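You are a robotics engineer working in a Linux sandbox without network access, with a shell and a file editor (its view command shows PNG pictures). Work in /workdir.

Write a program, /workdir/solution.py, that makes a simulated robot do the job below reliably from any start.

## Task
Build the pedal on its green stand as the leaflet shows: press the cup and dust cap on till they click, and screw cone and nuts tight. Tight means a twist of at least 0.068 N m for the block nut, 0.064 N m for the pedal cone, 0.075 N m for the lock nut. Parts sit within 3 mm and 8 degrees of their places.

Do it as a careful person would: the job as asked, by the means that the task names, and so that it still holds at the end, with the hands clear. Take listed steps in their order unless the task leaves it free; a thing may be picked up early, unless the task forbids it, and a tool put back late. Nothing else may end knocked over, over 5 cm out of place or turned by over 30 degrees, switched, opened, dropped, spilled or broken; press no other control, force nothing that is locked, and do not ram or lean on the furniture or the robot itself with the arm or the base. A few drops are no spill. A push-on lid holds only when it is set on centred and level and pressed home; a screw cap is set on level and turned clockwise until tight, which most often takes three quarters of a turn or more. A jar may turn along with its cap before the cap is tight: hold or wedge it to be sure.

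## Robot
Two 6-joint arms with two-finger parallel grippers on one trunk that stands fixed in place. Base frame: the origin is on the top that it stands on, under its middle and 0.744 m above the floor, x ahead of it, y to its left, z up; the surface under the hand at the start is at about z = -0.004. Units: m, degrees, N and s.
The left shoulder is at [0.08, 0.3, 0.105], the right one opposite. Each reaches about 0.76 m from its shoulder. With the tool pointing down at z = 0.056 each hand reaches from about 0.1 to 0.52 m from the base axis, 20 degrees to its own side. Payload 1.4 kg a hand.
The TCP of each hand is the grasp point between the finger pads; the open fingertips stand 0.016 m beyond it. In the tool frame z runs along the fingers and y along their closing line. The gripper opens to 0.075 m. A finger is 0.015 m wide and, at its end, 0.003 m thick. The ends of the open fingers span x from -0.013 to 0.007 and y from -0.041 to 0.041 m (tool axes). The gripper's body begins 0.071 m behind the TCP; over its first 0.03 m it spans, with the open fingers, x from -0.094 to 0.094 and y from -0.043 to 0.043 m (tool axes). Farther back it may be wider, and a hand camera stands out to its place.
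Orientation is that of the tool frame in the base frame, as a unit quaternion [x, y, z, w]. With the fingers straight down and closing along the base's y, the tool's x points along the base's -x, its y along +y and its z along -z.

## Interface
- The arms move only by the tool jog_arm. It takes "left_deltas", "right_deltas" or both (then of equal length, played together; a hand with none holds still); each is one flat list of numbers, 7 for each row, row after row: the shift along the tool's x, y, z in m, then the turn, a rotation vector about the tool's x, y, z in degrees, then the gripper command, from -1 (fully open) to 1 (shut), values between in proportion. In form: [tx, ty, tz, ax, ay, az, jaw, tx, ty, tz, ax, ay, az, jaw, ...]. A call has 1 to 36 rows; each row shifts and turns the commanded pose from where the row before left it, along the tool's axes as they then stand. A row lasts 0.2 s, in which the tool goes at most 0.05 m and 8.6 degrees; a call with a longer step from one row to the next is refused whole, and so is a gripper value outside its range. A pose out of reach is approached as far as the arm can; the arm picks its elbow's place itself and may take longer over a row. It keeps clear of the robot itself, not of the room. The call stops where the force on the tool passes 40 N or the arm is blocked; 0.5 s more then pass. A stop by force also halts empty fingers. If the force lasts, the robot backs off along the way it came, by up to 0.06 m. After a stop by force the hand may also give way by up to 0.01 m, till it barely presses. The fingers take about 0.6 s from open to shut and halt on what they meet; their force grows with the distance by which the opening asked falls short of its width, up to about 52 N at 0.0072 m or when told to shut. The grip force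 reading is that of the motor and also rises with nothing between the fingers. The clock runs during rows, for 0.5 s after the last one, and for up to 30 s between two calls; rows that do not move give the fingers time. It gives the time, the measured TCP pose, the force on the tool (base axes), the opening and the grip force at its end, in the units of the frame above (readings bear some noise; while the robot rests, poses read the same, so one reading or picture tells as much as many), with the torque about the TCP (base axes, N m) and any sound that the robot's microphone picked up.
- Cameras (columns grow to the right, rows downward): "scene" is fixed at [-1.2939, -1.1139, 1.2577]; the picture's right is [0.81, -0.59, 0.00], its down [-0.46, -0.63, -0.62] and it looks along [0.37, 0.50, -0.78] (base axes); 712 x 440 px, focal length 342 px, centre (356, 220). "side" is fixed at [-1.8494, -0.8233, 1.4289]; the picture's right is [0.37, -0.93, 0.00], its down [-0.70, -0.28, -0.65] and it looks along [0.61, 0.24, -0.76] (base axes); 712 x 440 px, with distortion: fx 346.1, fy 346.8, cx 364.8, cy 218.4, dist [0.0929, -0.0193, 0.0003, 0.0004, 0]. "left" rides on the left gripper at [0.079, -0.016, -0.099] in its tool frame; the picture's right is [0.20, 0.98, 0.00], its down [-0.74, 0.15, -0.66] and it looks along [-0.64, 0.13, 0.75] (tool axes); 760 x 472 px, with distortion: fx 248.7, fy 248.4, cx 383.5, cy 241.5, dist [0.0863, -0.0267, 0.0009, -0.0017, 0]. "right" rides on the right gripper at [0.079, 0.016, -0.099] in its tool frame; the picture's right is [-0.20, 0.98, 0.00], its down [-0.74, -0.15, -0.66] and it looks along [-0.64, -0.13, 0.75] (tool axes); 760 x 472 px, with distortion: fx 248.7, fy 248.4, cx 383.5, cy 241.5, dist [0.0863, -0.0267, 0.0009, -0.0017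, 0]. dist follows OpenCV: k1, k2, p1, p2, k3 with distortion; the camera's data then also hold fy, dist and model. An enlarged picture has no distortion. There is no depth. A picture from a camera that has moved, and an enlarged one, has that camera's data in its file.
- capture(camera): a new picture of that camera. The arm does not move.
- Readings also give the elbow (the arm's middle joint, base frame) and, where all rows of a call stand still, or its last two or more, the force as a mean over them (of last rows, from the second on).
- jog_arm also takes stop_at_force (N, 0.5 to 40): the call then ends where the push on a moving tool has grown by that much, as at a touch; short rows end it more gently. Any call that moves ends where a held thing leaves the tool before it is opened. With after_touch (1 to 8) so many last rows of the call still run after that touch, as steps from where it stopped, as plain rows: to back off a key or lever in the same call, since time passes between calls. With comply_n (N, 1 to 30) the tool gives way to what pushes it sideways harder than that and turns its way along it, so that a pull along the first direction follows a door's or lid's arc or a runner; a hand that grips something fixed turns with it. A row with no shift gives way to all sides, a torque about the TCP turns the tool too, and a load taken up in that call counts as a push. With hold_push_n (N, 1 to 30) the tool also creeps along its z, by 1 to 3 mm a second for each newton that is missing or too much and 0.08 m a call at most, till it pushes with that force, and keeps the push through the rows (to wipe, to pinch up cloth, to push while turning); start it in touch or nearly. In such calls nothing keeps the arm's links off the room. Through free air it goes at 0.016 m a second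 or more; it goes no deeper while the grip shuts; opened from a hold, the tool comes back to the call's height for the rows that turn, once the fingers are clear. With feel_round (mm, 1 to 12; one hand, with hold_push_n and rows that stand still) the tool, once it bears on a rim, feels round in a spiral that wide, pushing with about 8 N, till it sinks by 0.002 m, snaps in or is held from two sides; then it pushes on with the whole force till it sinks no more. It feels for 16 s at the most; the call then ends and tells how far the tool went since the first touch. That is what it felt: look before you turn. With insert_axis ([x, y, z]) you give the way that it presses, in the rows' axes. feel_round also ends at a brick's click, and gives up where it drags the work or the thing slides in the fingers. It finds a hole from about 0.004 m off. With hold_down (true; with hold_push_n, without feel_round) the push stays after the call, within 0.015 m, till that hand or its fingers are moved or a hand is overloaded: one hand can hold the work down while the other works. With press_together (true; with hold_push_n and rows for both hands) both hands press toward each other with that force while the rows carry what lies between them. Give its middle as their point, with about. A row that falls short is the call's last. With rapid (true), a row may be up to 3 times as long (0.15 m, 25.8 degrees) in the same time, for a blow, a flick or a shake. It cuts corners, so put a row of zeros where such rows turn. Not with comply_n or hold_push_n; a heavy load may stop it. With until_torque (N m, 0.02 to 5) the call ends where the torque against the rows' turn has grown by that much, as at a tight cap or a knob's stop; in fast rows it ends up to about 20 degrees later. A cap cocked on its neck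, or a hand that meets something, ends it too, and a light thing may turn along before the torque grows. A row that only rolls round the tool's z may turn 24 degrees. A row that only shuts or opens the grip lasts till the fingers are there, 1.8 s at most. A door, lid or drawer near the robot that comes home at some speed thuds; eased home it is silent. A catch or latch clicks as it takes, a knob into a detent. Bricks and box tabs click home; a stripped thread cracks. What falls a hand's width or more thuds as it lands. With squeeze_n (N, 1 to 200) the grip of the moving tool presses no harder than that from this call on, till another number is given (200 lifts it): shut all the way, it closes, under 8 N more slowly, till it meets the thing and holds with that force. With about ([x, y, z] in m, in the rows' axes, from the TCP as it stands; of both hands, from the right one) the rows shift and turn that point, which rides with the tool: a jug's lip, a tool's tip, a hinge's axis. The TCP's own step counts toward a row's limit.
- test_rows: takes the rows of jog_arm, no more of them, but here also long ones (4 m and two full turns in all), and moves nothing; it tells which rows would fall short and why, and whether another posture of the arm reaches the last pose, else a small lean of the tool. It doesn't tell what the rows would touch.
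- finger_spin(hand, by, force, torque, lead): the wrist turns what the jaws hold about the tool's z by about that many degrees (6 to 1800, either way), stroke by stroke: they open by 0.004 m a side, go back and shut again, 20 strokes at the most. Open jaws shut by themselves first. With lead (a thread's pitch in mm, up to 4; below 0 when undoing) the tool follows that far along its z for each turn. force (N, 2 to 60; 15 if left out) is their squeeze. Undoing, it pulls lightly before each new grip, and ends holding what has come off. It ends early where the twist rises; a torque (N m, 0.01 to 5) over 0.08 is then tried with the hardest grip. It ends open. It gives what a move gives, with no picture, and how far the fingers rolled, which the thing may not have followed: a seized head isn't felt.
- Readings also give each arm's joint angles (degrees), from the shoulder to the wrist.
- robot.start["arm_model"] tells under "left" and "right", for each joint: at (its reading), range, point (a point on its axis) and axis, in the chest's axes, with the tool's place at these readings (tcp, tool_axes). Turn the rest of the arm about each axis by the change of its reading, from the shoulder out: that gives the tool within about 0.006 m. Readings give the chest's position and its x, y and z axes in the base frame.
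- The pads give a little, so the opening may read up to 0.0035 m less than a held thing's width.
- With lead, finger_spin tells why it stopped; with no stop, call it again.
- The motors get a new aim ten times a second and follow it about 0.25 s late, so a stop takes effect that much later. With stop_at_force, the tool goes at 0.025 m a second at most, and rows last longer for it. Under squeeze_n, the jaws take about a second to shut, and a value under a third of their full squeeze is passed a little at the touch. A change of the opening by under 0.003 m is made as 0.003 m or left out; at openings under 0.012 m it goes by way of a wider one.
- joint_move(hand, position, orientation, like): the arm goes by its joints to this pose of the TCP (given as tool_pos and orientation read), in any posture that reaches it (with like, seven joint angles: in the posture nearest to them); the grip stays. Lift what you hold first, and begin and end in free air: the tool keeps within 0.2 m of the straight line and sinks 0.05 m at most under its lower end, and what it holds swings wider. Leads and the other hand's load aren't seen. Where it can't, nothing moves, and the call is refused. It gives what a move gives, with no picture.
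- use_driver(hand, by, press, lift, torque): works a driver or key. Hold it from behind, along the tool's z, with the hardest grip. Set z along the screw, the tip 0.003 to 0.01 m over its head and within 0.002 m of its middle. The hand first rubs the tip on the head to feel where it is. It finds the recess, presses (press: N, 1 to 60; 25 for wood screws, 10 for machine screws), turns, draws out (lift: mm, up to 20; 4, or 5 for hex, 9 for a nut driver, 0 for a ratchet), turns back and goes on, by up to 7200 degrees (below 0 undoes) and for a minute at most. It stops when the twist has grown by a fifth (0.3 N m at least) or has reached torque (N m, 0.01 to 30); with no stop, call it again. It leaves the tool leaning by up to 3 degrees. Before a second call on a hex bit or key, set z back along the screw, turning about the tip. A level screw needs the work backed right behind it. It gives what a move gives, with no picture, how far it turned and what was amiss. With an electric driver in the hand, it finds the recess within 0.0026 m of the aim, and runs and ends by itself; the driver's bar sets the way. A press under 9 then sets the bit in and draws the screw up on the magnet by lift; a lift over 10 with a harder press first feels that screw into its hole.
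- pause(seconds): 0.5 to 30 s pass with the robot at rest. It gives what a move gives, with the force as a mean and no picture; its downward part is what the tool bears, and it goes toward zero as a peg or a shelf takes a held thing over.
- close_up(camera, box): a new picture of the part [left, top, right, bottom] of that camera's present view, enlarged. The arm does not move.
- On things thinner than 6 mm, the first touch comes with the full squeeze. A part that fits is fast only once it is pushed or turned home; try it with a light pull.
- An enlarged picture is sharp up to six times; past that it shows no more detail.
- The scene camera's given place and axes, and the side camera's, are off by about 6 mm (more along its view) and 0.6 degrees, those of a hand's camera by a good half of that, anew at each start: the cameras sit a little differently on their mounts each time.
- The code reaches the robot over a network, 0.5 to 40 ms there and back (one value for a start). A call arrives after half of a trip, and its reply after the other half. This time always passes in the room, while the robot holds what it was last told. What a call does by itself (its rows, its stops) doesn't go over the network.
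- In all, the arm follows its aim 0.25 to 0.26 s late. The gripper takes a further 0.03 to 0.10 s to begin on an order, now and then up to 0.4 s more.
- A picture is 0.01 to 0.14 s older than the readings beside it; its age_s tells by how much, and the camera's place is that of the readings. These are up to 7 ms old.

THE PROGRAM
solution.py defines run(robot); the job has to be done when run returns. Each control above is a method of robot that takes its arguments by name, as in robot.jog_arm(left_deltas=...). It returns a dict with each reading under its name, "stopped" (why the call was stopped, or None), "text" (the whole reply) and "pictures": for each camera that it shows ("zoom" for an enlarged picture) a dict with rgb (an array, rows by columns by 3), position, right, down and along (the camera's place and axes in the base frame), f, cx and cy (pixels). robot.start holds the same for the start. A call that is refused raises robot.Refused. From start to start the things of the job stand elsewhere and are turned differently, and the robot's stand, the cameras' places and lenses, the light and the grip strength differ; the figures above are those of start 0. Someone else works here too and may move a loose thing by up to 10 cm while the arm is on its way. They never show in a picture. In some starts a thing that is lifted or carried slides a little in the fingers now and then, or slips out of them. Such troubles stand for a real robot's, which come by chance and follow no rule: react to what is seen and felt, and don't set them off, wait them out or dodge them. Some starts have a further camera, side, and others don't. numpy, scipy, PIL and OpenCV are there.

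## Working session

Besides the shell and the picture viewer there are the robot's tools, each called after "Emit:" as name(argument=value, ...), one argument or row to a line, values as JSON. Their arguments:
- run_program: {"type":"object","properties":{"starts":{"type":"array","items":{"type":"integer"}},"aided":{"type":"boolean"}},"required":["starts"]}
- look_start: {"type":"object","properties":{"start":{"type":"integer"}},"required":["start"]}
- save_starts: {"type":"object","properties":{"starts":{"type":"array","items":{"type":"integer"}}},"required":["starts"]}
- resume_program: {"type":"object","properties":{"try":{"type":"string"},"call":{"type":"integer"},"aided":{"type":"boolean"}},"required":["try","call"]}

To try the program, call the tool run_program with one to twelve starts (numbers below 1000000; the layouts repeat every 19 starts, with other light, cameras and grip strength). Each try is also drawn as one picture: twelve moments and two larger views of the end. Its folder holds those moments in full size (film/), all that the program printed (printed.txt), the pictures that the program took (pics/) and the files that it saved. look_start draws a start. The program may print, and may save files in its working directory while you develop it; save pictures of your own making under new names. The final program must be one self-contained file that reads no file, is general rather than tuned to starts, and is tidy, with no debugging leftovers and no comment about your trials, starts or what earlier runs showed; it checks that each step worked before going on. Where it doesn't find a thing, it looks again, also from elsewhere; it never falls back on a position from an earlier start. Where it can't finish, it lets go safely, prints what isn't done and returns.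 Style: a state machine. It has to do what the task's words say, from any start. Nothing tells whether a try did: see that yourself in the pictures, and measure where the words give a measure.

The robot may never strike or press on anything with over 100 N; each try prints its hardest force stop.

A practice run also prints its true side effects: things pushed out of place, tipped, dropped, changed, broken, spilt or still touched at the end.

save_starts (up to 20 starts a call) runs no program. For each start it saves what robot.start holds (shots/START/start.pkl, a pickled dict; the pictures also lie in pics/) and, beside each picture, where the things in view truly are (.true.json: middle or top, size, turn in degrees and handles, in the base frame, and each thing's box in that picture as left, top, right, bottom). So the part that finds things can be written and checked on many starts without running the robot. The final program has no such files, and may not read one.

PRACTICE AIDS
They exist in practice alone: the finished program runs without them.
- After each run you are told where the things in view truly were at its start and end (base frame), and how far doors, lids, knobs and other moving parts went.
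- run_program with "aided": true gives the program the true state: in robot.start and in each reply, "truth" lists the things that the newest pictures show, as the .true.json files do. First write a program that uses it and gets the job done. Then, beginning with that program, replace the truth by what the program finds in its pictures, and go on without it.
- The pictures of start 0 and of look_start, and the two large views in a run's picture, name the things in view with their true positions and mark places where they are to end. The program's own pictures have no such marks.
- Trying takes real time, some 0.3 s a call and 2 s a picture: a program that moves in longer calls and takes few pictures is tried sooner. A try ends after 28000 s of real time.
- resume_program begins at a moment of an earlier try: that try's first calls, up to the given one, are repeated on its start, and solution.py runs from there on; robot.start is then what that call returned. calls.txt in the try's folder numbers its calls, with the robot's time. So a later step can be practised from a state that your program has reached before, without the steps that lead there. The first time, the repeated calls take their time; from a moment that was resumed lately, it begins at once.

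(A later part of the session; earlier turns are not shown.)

```bash
cd /workdir && cp -r src bak/src_021a && wc -l src/*.py
```

```text
     7 src/0_head.py
   112 src/a_geom.py
   217 src/b_shape.py
   255 src/c_kit.py
   190 src/d_view.py
   100 src/e_kin.py
   266 src/f_arm.py
    94 src/g_find.py
   241 src/h_cell.py
   150 src/i_gauge.py
   299 src/j_plan.py
   250 src/k_skill.py
   139 src/l_fix.py
   198 src/m_search.py
   177 src/n_job.py
  2695 total
```

```bash
cd /workdir && cat src/0_head.py src/a_geom.py src/b_shape.py src/c_kit.py
```

```text
"""Builds a rubber-block pedal on its stand with two soft arms.

Both arms first calibrate themselves against the stand with their hand cameras. Every part is then found by fitting
its outline to close pictures, picked up, regripped if need be, and threaded on while the other hand's camera watches
from aside. Nuts are screwed in strokes about their axis until the twist is felt, and push fits are pressed until they
click. The class Job at the end is the state machine that strings these skills together.
"""
import contextlib
import copy
import enum
import itertools
from collections.abc import Sequence
from dataclasses import dataclass, field
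from functools import cached_property

import cv2
import numpy as np
from numpy.linalg import inv as inverse
from scipy.linalg import block_diag
from scipy.spatial import ConvexHull, KDTree
from scipy.spatial.transform import Rotation

MM = 1e-3
DEG = np.pi / 180
EX, EY, EZ = np.eye(3)


# ---------------------------------------------------------------- geometry

def unit(v):
    v = np.asarray(v, float)
    return v / np.maximum(np.linalg.norm(v, axis=-1, keepdims=True), 1e-12)


def norm(v):
    return float(np.linalg.norm(v))


def wrap(angle, period=2 * np.pi):
    return (angle + period / 2) % period - period / 2


def heading(v):
    return float(np.arctan2(v[1], v[0]))


def level(azimuth):
    return np.array([np.cos(azimuth), np.sin(azimuth), 0.0])


def rotation(vector):
    return cv2.Rodrigues(np.asarray(vector, float))[0]


def rotation_vector(matrix):
    return Rotation.from_matrix(matrix).as_rotvec()


def skew(v):
    return np.array([[0, -v[2], v[1]], [v[2], 0, -v[0]], [-v[1], v[0], 0]], float)


def upright(axis):
    """The least turn that takes z onto axis."""
    hinge = np.cross(EZ, axis)
    return rotation((unit(hinge) if norm(hinge) > 1e-9 else EX) * np.arctan2(norm(hinge), axis[2]))


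def pose(position=(0, 0, 0), axes=None):
    result = np.eye(4)
    result[:3, 3] = position
    if axes is not None:
        result[:3, :3] = axes
    return result


def apply(frame, points):
    return np.asarray(points, float) @ frame[:3, :3].T + frame[:3, 3]


def levelled(frame):
    return pose(frame[:3, 3], rotation(EZ * heading(frame[:3, 0])))


def shifted(frame, by):
    return pose(by) @ frame


def turned(frame, vector, about):
    turn = rotation(vector)
    return pose(about - turn @ about, turn) @ frame


def nudged(frame, twist):
    """The frame after a shift and a turn about its own origin, both in the outer axes."""
    return pose(frame[:3, 3] + twist[:3], rotation(twist[3:]) @ frame[:3, :3])


def difference(frame, reference):
    """The twist that nudges reference onto frame."""
    return np.r_[frame[:3, 3] - reference[:3, 3], rotation_vector(frame[:3, :3] @ reference[:3, :3].T)]


def lever(arm):
    """Maps the twist of a body at one point to its twist at the point that lies arm from there."""
    result = np.eye(6)
    result[:3, 3:] = -skew(arm)
    return result


def spread(shift, turn):
    return np.diag(np.r_[np.broadcast_to(shift, 3), np.broadcast_to(turn, 3)] ** 2.0)


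def hand_axes(azimuth, tilt):
    """Fingers that lean by tilt from straight down toward azimuth and close along a level line."""
    return rotation(EZ * azimuth) @ rotation(-EY * tilt) @ np.diag([-1.0, 1.0, -1.0])
def trace(*a):  # DEV
    with open("log.txt", "a") as f: print(*a, file=f)  # DEV
from a_geom import *


# ---------------------------------------------------------------- shapes

class Shape:
    """A solid made of convex pieces, with the edges by which it is known in a picture. Sizes in mm."""

    def __init__(self, step):
        self.step = step
        self.points = np.zeros((0, 3))
        self.tangents = np.zeros((0, 3))
        self.cones = []
        self.balls = []
        self.ribs = []  # upright rows of points that count as edges only where they are the outermost
        self.pieces = []
        self.hulls = []
        self.corners = np.zeros((0, 3))

    def _edge(self, points, tangents):
        self.points = np.vstack([self.points, points * MM])
        self.tangents = np.vstack([self.tangents, np.broadcast_to(unit(tangents), points.shape)])
        return self

    def _fractions(self, length, least=1):
        count = max(least, round(length / self.step))
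        return (np.arange(count) + 0.5) / count

    def line(self, start, end):
        start, end = np.array(start, float), np.array(end, float)
        return self._edge(start + self._fractions(norm(end - start))[:, None] * (end - start), end - start)

    def ring(self, radius, z, x=0.0, start=0.0, sweep=2 * np.pi):
        angle = start + sweep * self._fractions(sweep * radius, round(2 * sweep))
        c, s = np.cos(angle), np.sin(angle)
        return self._edge(np.c_[x + radius * c, radius * s, z + 0 * c], np.c_[-s, c, 0 * c])

    def solid(self, corners):
        corners = np.array(corners, float) * MM
        self.pieces.append(ConvexHull(corners))
        self.hulls.append(np.unique(self.pieces[-1].equations.round(7), axis=0))
        self.corners = np.vstack([self.corners, corners])
        return self

    def lathe(self, profile, x=0.0, smooth=()):
        """A round body from (radius, z) pairs, bottom up; at the pairs numbered in smooth no edge shows."""
        angle = np.arange(16) * np.pi / 8
        for i, (radius, z) in enumerate(profile):
            if i not in smooth:
                self.ring(radius, z, x)
        for (r0, z0), (r1, z1) in zip(profile, profile[1:]):
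            if z1 > z0:
                self.cones.append((x, r0, z0, r1, z1))
                self.solid([(x + r * np.cos(a), r * np.sin(a), z) for r, z in ((r0, z0), (r1, z1)) for a in angle])
        return self

    def tube(self, inner, outer, low, high):
        self.cones.append((0, outer, low, outer, high))
        for pair in itertools.pairwise(np.linspace(0, 2 * np.pi, 13)):
            self.solid([r * level(angle) + z * EZ for angle in pair for r in (inner + 0.2, outer) for z in (low, high)])
        return self.ring(outer, low).ring(outer, high).ring(inner, high)

    def ball(self, centre, radius):
        self.balls.append((centre, radius))
        return self.solid(centre + radius * unit([n for n in itertools.product((-1, 0, 1), repeat=3) if any(n)]))

    def prism(self, polygon, low, high, upright_edges=True):
        for a, b in zip(polygon, np.roll(polygon, 1, axis=0)):
            self.line((*a, low), (*b, low)).line((*a, high), (*b, high))
            if upright_edges:
                self.line((*a, low), (*a, high))
        return self.solid([(*p, z) for p in polygon for z in (low, high)])

    def edges(self, eye):
        """Points and tangents of the fixed edges and of the round sides' outline as seen from eye."""
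        points, tangents = [self.points], [self.tangents]
        for x, r0, z0, r1, z1 in self.cones:
            to_eye = eye / MM - (x, 0, z0)
            cosine = (r0 + (r1 - r0) * to_eye[2] / (z1 - z0)) / max(norm(to_eye[:2]), 1e-6)
            if abs(cosine) < 1:
                along = self._fractions(np.hypot(r1 - r0, z1 - z0))[:, None]
                for sign in (-1, 1):
                    out = level(heading(to_eye) + sign * np.arccos(cosine))
                    start, end = r0 * out + (x, 0, z0), r1 * out + (x, 0, z1)
                    points.append((start + along * (end - start)) * MM)
                    tangents.append(np.tile(unit(end - start), (len(along), 1)))
        for centre, radius in self.balls:
            axes = upright(eye / MM - centre)
            out = np.array([level(angle) for angle in np.arange(8) * np.pi / 4]) @ axes.T
            points.append((centre + radius * out) * MM)
            tangents.append(np.cross(axes[:, 2], out))
        ribs = sorted(self.ribs, key=lambda rib: wrap(heading(eye / MM - rib[0]) - heading(eye)))
        for rib in ribs[:1] + ribs[-1:]:
            points.append(rib * MM)
            tangents.append(np.tile(EZ, (len(rib), 1)))
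        return np.vstack(points), np.vstack(tangents)

    @cached_property
    def box(self):
        return self.corners.min(axis=0), self.corners.max(axis=0)

    @cached_property
    def middle(self):
        return sum(self.box) / 2

    @cached_property
    def radius(self):
        return float(np.linalg.norm(self.corners - self.middle, axis=1).max())

    @cached_property
    def bevelled(self):
        """The pieces' planes, with further ones that touch their sharp corners."""
        normals = unit([n for n in itertools.product((-1, 0, 1), repeat=3) if 0 < np.count_nonzero(n) < 3])
        return [np.vstack([planes, np.c_[normals, -(normals @ piece.points.T).max(axis=1)]])
                for planes, piece in zip(self.hulls, self.pieces)]

    @cached_property
    def wires(self):
        """Points along all edges of the convex pieces."""
        spacing, points = np.clip(self.radius / 16, 3 * MM, 15 * MM), [self.corners]
        for hull in self.pieces:
            for face, corners in enumerate(hull.simplices):
                for k, neighbour in enumerate(hull.neighbors[face]):
                    if neighbour > face and hull.equations[face, :3] @ hull.equations[neighbour, :3] < 0.999:
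                        start, end = hull.points[np.delete(corners, k)]
                        points.append(np.linspace(start, end, int(norm(end - start) / spacing) + 2)[1:-1])
        points = np.vstack(points)
        return points[np.unique(np.round(2 * points / spacing), axis=0, return_index=True)[1]]

    def hides(self, points, eye, margin):
        """Which of the points this solid, grown by margin, hides from eye."""
        result = np.zeros(len(points), bool)
        sight = eye - points
        nearest = np.clip(((self.middle - points) * sight).sum(axis=1) / (sight ** 2).sum(axis=1), 0, 1)
        passing = np.linalg.norm(points + nearest[:, None] * sight - self.middle, axis=1) < self.radius + margin
        points = points[passing]
        for hull in self.hulls if len(points) else ():
            near = points @ hull[:, :3].T + hull[:, 3] - margin
            rise = hull[:, :3] @ eye + hull[:, 3] - margin - near
            rise[np.abs(rise) < 1e-12] = 1e-12
            crossing = -near / rise
            enter = np.where(rise < 0, crossing, 0.0).max(axis=1, initial=0.0)
            leave = np.where(rise > 0, crossing, 1.0).min(axis=1, initial=1.0)
            result[passing] |= enter < leave
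        return result

    def box_gap(self, points):
        return np.linalg.norm(points - np.clip(points, *self.box), axis=-1)

    def gap(self, points, enough):
        """About the least distance between the points and this solid, or enough if it is more than that."""
        points = points[self.box_gap(points) <= max(enough, 0)]
        for planes in self.bevelled if len(points) else ():
            enough = (points @ planes[:, :3].T + planes[:, 3]).max(axis=1).min(initial=enough)
        return enough


def rectangle(half_x, half_y, x=0.0):
    return np.array([(x + half_x, half_y), (x - half_x, half_y), (x - half_x, -half_y), (x + half_x, -half_y)])


def hexagon(flats):
    return np.array([level(a)[:2] for a in (np.arange(6) + 0.5) * np.pi / 3]) * flats / np.sqrt(3)


def stadium(half_span, radius):
    arc = np.array([level(a)[:2] for a in np.linspace(-np.pi / 2, np.pi / 2, 13)]) * radius + (half_span, 0)
    return np.vstack([arc, -arc])


def hidden(points, eye, bodies, margin):
    """Which of the points the bodies, a list of (shape, pose), hide from eye."""
    result = np.zeros(len(points), bool)
    for shape, frame in bodies:
        back = inverse(frame)
        result |= shape.hides(apply(back, points), apply(back, eye), margin)
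    return result


def visible_edges(bodies, eye, blockers=()):
    """Edge points and tangents of the bodies that neither they nor the blockers hide."""
    points, tangents = [], []
    for shape, frame in bodies:
        p, t = shape.edges(apply(inverse(frame), eye))
        points.append(apply(frame, p))
        tangents.append(t @ frame[:3, :3].T)
    points, tangents = np.vstack(points), np.vstack(tangents)
    for group, margin in ((bodies, -0.08 * MM), (blockers, 0.4 * MM)):
        shown = ~hidden(points, eye, group, margin)
        points, tangents = points[shown], tangents[shown]
    return points, tangents


def clearance(bodies, others, enough):
    """The least distance between two lists of bodies, or enough if it is more than that."""
    for shape, frame in bodies:
        for other, other_frame in others:
            between = inverse(other_frame) @ frame
            if other.box_gap(apply(between, shape.middle)) - shape.radius < enough:
                enough = other.gap(apply(between, shape.wires), enough)
                enough = shape.gap(apply(inverse(between), other.wires), enough)
    return enough


def tightness(*pairs):
    """How far (bodies, others, least, ample) fall short of ample room in mm; None if any has less than the least."""
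    total = 0.0
    for bodies, others, least, ample in pairs:
        room = clearance(bodies, others, ample * MM) / MM
        if room < least:
            return None
        total += 0.5 * (ample - room) / (ample - least)
    return total


def placed(bodies, frame):
    return [(shape, frame @ own) for shape, own in bodies]
from b_shape import *


# ---------------------------------------------------------------- the robot's and the kit's bodies

def finger_shape(side):
    """One finger in the hand's axes, with its pad in the plane y = 0."""
    shape = Shape(1).line((-4.3, 0, 16), (-37.9, 0.27 * side, -21))
    shape.line((6.5, 3.15 * side, 15), (7.2, 7.6 * side, -11.3)).line((7.2, 7.6 * side, -11.3), (7.4, 11.5 * side, -21))
    shape.step = 0.3
    shape.line((6.5, 0, 16), (-4.3, 0, 16)).line((6.5, 0, 16), (6.5, 2.5 * side, 16))
    sections = [(16, -4.3, 6.5, 3.0), (-11.3, -29.1, 7.2, 7.6), (-21, -37.9, 7.4, 11.5), (-56, -72, 8, 28), (-71, -88, 8, 8)]
    for pair in zip(sections, sections[1:]):
        shape.solid([(x, y * side, z) for z, far, near, thick in pair for x in (far, near) for y in (0, thick)])
    return shape


def box_shape(x, y, z):
    return Shape(10).solid(list(itertools.product(x, y, z)))


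def add_plate(shape, low, high):
    """The outline that both plates of the pedal have."""
    neck = np.arcsin(9.45 / 14)
    for z, side in itertools.product((low, high), (-1, 1)):
        shape.ring(9, z, 26 * side, -side * np.pi / 2, np.pi)
        shape.ring(14, z, 0, neck + (side < 0) * np.pi, np.pi - 2 * neck)
        for y in (-1, 1):
            shape.line((14 * side * np.cos(neck), 9.45 * y, z), (26 * side, 9 * y, z))
    shape.solid([(*p, z) for p in stadium(26, 9) for z in (low, high)])
    return shape.lathe([(14, low), (14, high)], smooth=(0, 1))


def stand_shape():
    shape = Shape(2).prism(rectangle(54.7, 39.7), 2.5, 18.6).lathe([(16, 18.6), (16, 34.1)])
    for side in (-1, 1):
        shape.prism(rectangle(4.9, 11.7, 29 * side), 18.6, 52.6)
    shape.step = 1.2
    for side in (-1, 1):
        shape.lathe([(2.5, 55.5), (2.5, 137.6), (2.5, 146.75), (1.45, 148)], 26 * side, smooth=(2,))
    shape.lathe([(4.5, 65), (4.5, 138), (3.9, 139), (3.9, 163.5), (2.9, 165)], smooth=(0, 2, 3))
    return add_plate(shape, 53, 55.5)


def leaflet_shape():
    (front, low), (back, high) = LEAFLET_SHEET
    shape = Shape(10).solid([(x, y, z) for x in (-210, 210) for y, z in ((front, low), (97, 0), (97, high), (back, high))])
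    for x, y, z in ((-210, front, low), (210, back, high)):
        shape.line((x, front, low), (x, back, high)).line((-210, y, z), (210, y, z))
    return shape


FINGERS = {side: finger_shape(side) for side in (-1, 1)}
PAD = np.array([1.1, 0, 10.6]) * MM
TIP_CORNERS = np.array([(-4.3, 0, 16), (6.5, 0, 16)]) * MM
PALM = box_shape((-94, 8), (-45, 45), (-100, -71)).lathe([(38, -195), (38, -100)], -44)
CAMERA_CASE = box_shape((-22, 22), (-22, 50), (-26, -1))
LINK_RADII = (45, 42, 38)
POLE = Shape(10).lathe([(60, -10), (60, 30)]).lathe([(25, 30), (25, 700)])
STAND = stand_shape()
BOARD_HALF = np.array([280, 110]) * MM
TABLE_LEVEL = -12 * MM
BOARD = Shape(8).prism(rectangle(*BOARD_HALF / MM), TABLE_LEVEL / MM, 0)
PEG = Shape(10).lathe([(4, 0), (4, 16)])
HERE = np.eye(4)
LEAFLET_SHEET = np.array([(-95, 4), (76, 263)])
LEAFLET = leaflet_shape()
TABLE = box_shape((-700, 700), (-500, 400), (-60, -12))
WALL = box_shape((-700, 900), (390, 600), (0, 800))
CLUTTER = box_shape((-700, 700), (-500, 400), (-60, 85))


def block_shape():
    quarters = [rotation(EZ * k * np.pi / 2) for k in range(4)]
    shape = Shape(1).prism([(turn @ (11.13, y, 0))[:2] for turn in quarters for y in (-8.4, 8.4)], 0, 80, upright_edges=False)
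    for turn in quarters[:2]:
        shape.solid([turn @ corner for corner in itertools.product((-11.9, 11.9), (-6.85, 6.85), (5, 75))])
    treads = (np.linspace(8, 72, 8)[:, None] + np.linspace(-2, 2, 5)).ravel()
    shape.ribs = [turn @ (x, y * side, 0) + np.outer(treads, EZ)
                  for turn in quarters for x, y in ((11.13, 8.4), (11.9, 6.85)) for side in (-1, 1)]
    return shape.ring(2.9, 0).ring(2.9, 80)


def plate_shape():
    shape = add_plate(Shape(1), 0.15, 2.35)
    for (radius, x), z in itertools.product([(2.9, -26), (6.85, 0), (2.9, 26)], (0.15, 2.35)):
        shape.ring(radius, z, x)
    return shape


def nut_shape(flats, height, bore):
    return Shape(0.5).prism(hexagon(flats), 0, height).ring(bore, 0).ring(bore, height)


def cage_shape():
    shape = Shape(0.6).lathe([(8.83, 1.65), (8.83, 2.35)]).ring(4.5, 1.65).ring(4.5, 2.35)
    for k in range(11):
        shape.ball(6.8 * level(k * 2 * np.pi / 11) + 2 * EZ, 1.83)
    return shape


@dataclass(frozen=True)
class Band:
    """A place on a part where fingers can close. Sizes in mm, angles in degrees."""
    width: float
    turns: Sequence  # the turns about the part's axis at which they can
    lowest: float  # how far down the fingertips reach when they come from above
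    highest: float  # and how far up when they come from below
    x: float = 0.0
    cost: float = 0.0  # how much less sure the hold is


@dataclass(frozen=True, eq=False)
class Kind:
    """A kind of part. Its frame lies in the middle of its underside as it is built in."""
    name: str
    shape: Shape
    folds: int  # how many turns about its axis look alike; 0 if all do
    reversible: bool
    rests: Sequence  # the tilts of its axis at which it can lie, in degrees
    bands: Sequence
    clarity: float  # the share of its edges that a picture of it usually shows
    squeeze: float = 18.0

    @property
    def height(self):
        return self.shape.box[1][2]

    @property
    def thin(self):
        return self.height < 5 * MM

    @property
    def keyed(self):
        """Whether its turn about its axis matters on the pedal."""
        return self.folds in (2, 4)

    @property
    def swivels(self):
        """Whether it turns between the pads at the least touch."""
        return self.thin and not self.keyed

    def spins(self, spacing):
        """Turns about its axis, about spacing apart, that make it look different."""
        count = round(2 * np.pi / self.folds / spacing) if self.folds else 1
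        return [pose(axes=rotation(EZ * 2 * np.pi * (k - count // 2) / max(count * self.folds, 1))) for k in range(count)]

    def attitudes(self, tilt, spacing):
        """Its frames at one tilt for all headings, with its middle over the origin and its lowest point at z = 0."""
        lying = pose(axes=rotation(EY * tilt * DEG))
        lying = shifted(lying, -np.r_[apply(lying, self.shape.middle)[:2], apply(lying, self.shape.corners)[:, 2].min()])
        if tilt % 180 == 0:
            return [spin @ lying for spin in self.spins(spacing)]
        return [pose(axes=rotation(EZ * yaw)) @ lying for yaw in np.arange(0, np.pi * (2 - self.reversible), spacing)]


ALL_ROUND, FOUR_FLATS, SIX_FLATS = range(0, 360, 15), range(0, 360, 90), range(30, 360, 60)
BARREL = Kind("barrel", Shape(1).lathe([(8.73, 0), (8.73, 80)]).ring(6.63, 0).ring(6.63, 80),
              0, True, (0, 90), [Band(17.5, ALL_ROUND, 55, 25)], 0.68, 30)
BLOCK = Kind("tread block", block_shape(), 4, True, (0, 90),
             [Band(23, FOUR_FLATS, 55, 25), Band(23, FOUR_FLATS, 68, 12, cost=0.5), Band(23, FOUR_FLATS, 60, 20, -5, 1)], 0.78, 35)
PLATE = Kind("end plate", plate_shape(), 2, True, (0,),
             [Band(18.4, (0, 180), -under, 2.5 + under, x, cost) for under, cost in ((5, 0), (-0.2, 3)) for x in (-21, 21)], 0.7)
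NUT = Kind("block nut", nut_shape(10, 6.9, 2.76), 6, True, (0, 90),
           [Band(10, SIX_FLATS, -1, 8), Band(10, SIX_FLATS, 1, 6, cost=0.5)], 0.7)
CUP = Kind("cup", Shape(0.8).lathe([(6.4, 0), (6.4, 6), (13, 6), (13, 8)]).tube(9.77, 11.1, 8, 14).ring(4.9, 0),
           0, False, (0, 180, 42, 108), [Band(22.2, ALL_ROUND, 8.8, None), Band(26, ALL_ROUND, None, 13, cost=0.5)], 0.58)
CAGE = Kind("ball cage", cage_shape(), 11, True, (0,),
            [Band(17.6, ALL_ROUND, -3.5, 7.5), Band(17.6, ALL_ROUND, 0.4, 3.6, cost=0.5)], 0.54)
CONE = Kind("cone", Shape(0.6).prism(hexagon(14), 2.6, 9.4).lathe([(5.5, 0), (8.55, 2.6)]).ring(4.23, 9.4).ring(4.23, 0),
            6, False, (0, 180, 103), [Band(14, SIX_FLATS, 3.2, None), Band(17, ALL_ROUND, None, 5, cost=0.5)], 0.6)
WASHER = Kind("washer", Shape(0.5).lathe([(8, 0.2), (8, 1.35)]).ring(4.22, 0.2).ring(4.22, 1.35),
              0, True, (0,), [Band(16, ALL_ROUND, -5, 6.5), Band(16, ALL_ROUND, 0.1, 1.5, cost=0.5)], 0.56)
LOCK_NUT = Kind("lock nut", nut_shape(12, 6.5, 4.18), 6, True, (0, 90),
                [Band(12, SIX_FLATS, 0.5, 6), Band(12, SIX_FLATS, 1.5, 5, cost=0.5)], 0.62)
CAP = Kind("dust cap", Shape(0.8).lathe([(13, 0), (13, 22), (10.65, 26)], smooth=(1,)).ring(11.9, 0),
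           0, False, (0, 180, 90), [Band(26, ALL_ROUND, 8, 14)], 0.6, 25)


@dataclass(frozen=True, eq=False)
class Step:
    """One step of the leaflet. Lengths in mm."""
    kind: Kind
    x: float  # which of the two rods and the spindle takes the part
    mouths: tuple  # the heights at which it has to find its way over or into something
    rest: float  # the height to which it slides
    seat: float  # the height at which it ends
    peg: tuple  # where the board has a peg for it
    fixing: str = None
    hold: Band = None  # where the fingers screw or press it
    floor: float = 0.0  # and how low their tips may come for that
    torque: float = 0.0

    def frame(self, height=None, yaw=0.0):
        return pose((self.x * MM, 0, self.seat * MM if height is None else height), rotation(EZ * yaw))

    def held_at(self, height, yaw):
        """The frame for the fingers to go by when the part is at this height."""
        return self.frame(max(height, (self.floor - self.hold.lowest) * MM), yaw)


STEPS = [Step(BARREL, 0, (165,), 55.5, 55.5, (-115, 50, 0)),
         Step(BLOCK, -26, (148,), 55.5, 55.5, (-235, 50, 0)),
         Step(BLOCK, 26, (148,), 55.5, 55.5, (-175, 50, 0)),
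         Step(PLATE, 0, (165, 148), 135.5, 135.5, (-150, -45, 9)),
         Step(NUT, -26, (148,), 143, 138, (-240, -70, 6), "screw", Band(10, SIX_FLATS, -1, None), 139, 0.068),
         Step(NUT, 26, (148,), 143, 138, (-240, -20, 6), "screw", Band(10, SIX_FLATS, -1, None), 139, 0.068),
         Step(CUP, 0, (165,), 134, 132, (110, 50, 4), "press", Band(22.2, ALL_ROUND, 9.2, None)),
         Step(CAGE, 0, (165,), 141, 141, (170, 50, 8)),
         Step(CONE, 0, (165,), 150.6, 144.7, (230, 50, 5), "screw", Band(14, SIX_FLATS, 2.8, None), 147.3, 0.064),
         Step(WASHER, 0, (165,), 154.6, 154.6, (110, -40, 9)),
         Step(LOCK_NUT, 0, (165,), 162, 156.5, (170, -40, 6), "screw", Band(12, SIX_FLATS, -1, None), 157.5, 0.075),
         Step(CAP, 0, (165, 146), 142.4, 140.2, (230, -40, 0), "press", Band(0, ALL_ROUND, 27, None))]


@dataclass(eq=False)
class Part:
    """A part, with its pose on the board or, while an arm holds it, in that hand."""
    kind: Kind
    frame: np.ndarray = None
    doubt: np.ndarray = None
    holder: object = None
    band: Band = None
    step: Step = None
    last_seen: np.ndarray = None
    clarity: dict = field(default_factory=dict)  # how well it has last shown in the hand, for each arm's camera

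    @property
    def shape(self):
        return self.kind.shape

    @property
    def place(self):
        return self.holder.hand @ self.frame if self.holder else self.frame

    def pass_to(self, holder, frame):
        if self.holder:
            self.holder.part = None
        if holder:
            holder.part = self
        self.holder, self.frame, self.step, self.clarity = holder, frame, None, {}

    def build_in(self, step, height, yaw):
        self.pass_to(None, step.frame(height, yaw))
        self.step = step

    def lose(self):
        self.last_seen = self.place[:3, 3]
        self.pass_to(None, None)


def resting_doubt(kind, frame, shift):
    """The doubt about a part that lies on something."""
    carry, lean = lever(-frame[:3, :3] @ kind.shape.middle), 1 if abs(frame[2, 2]) > 0.95 else 4
    return carry @ spread(np.array([shift, shift, 2.5 * MM]), np.array([lean, lean, 6]) * DEG) @ carry.T
```

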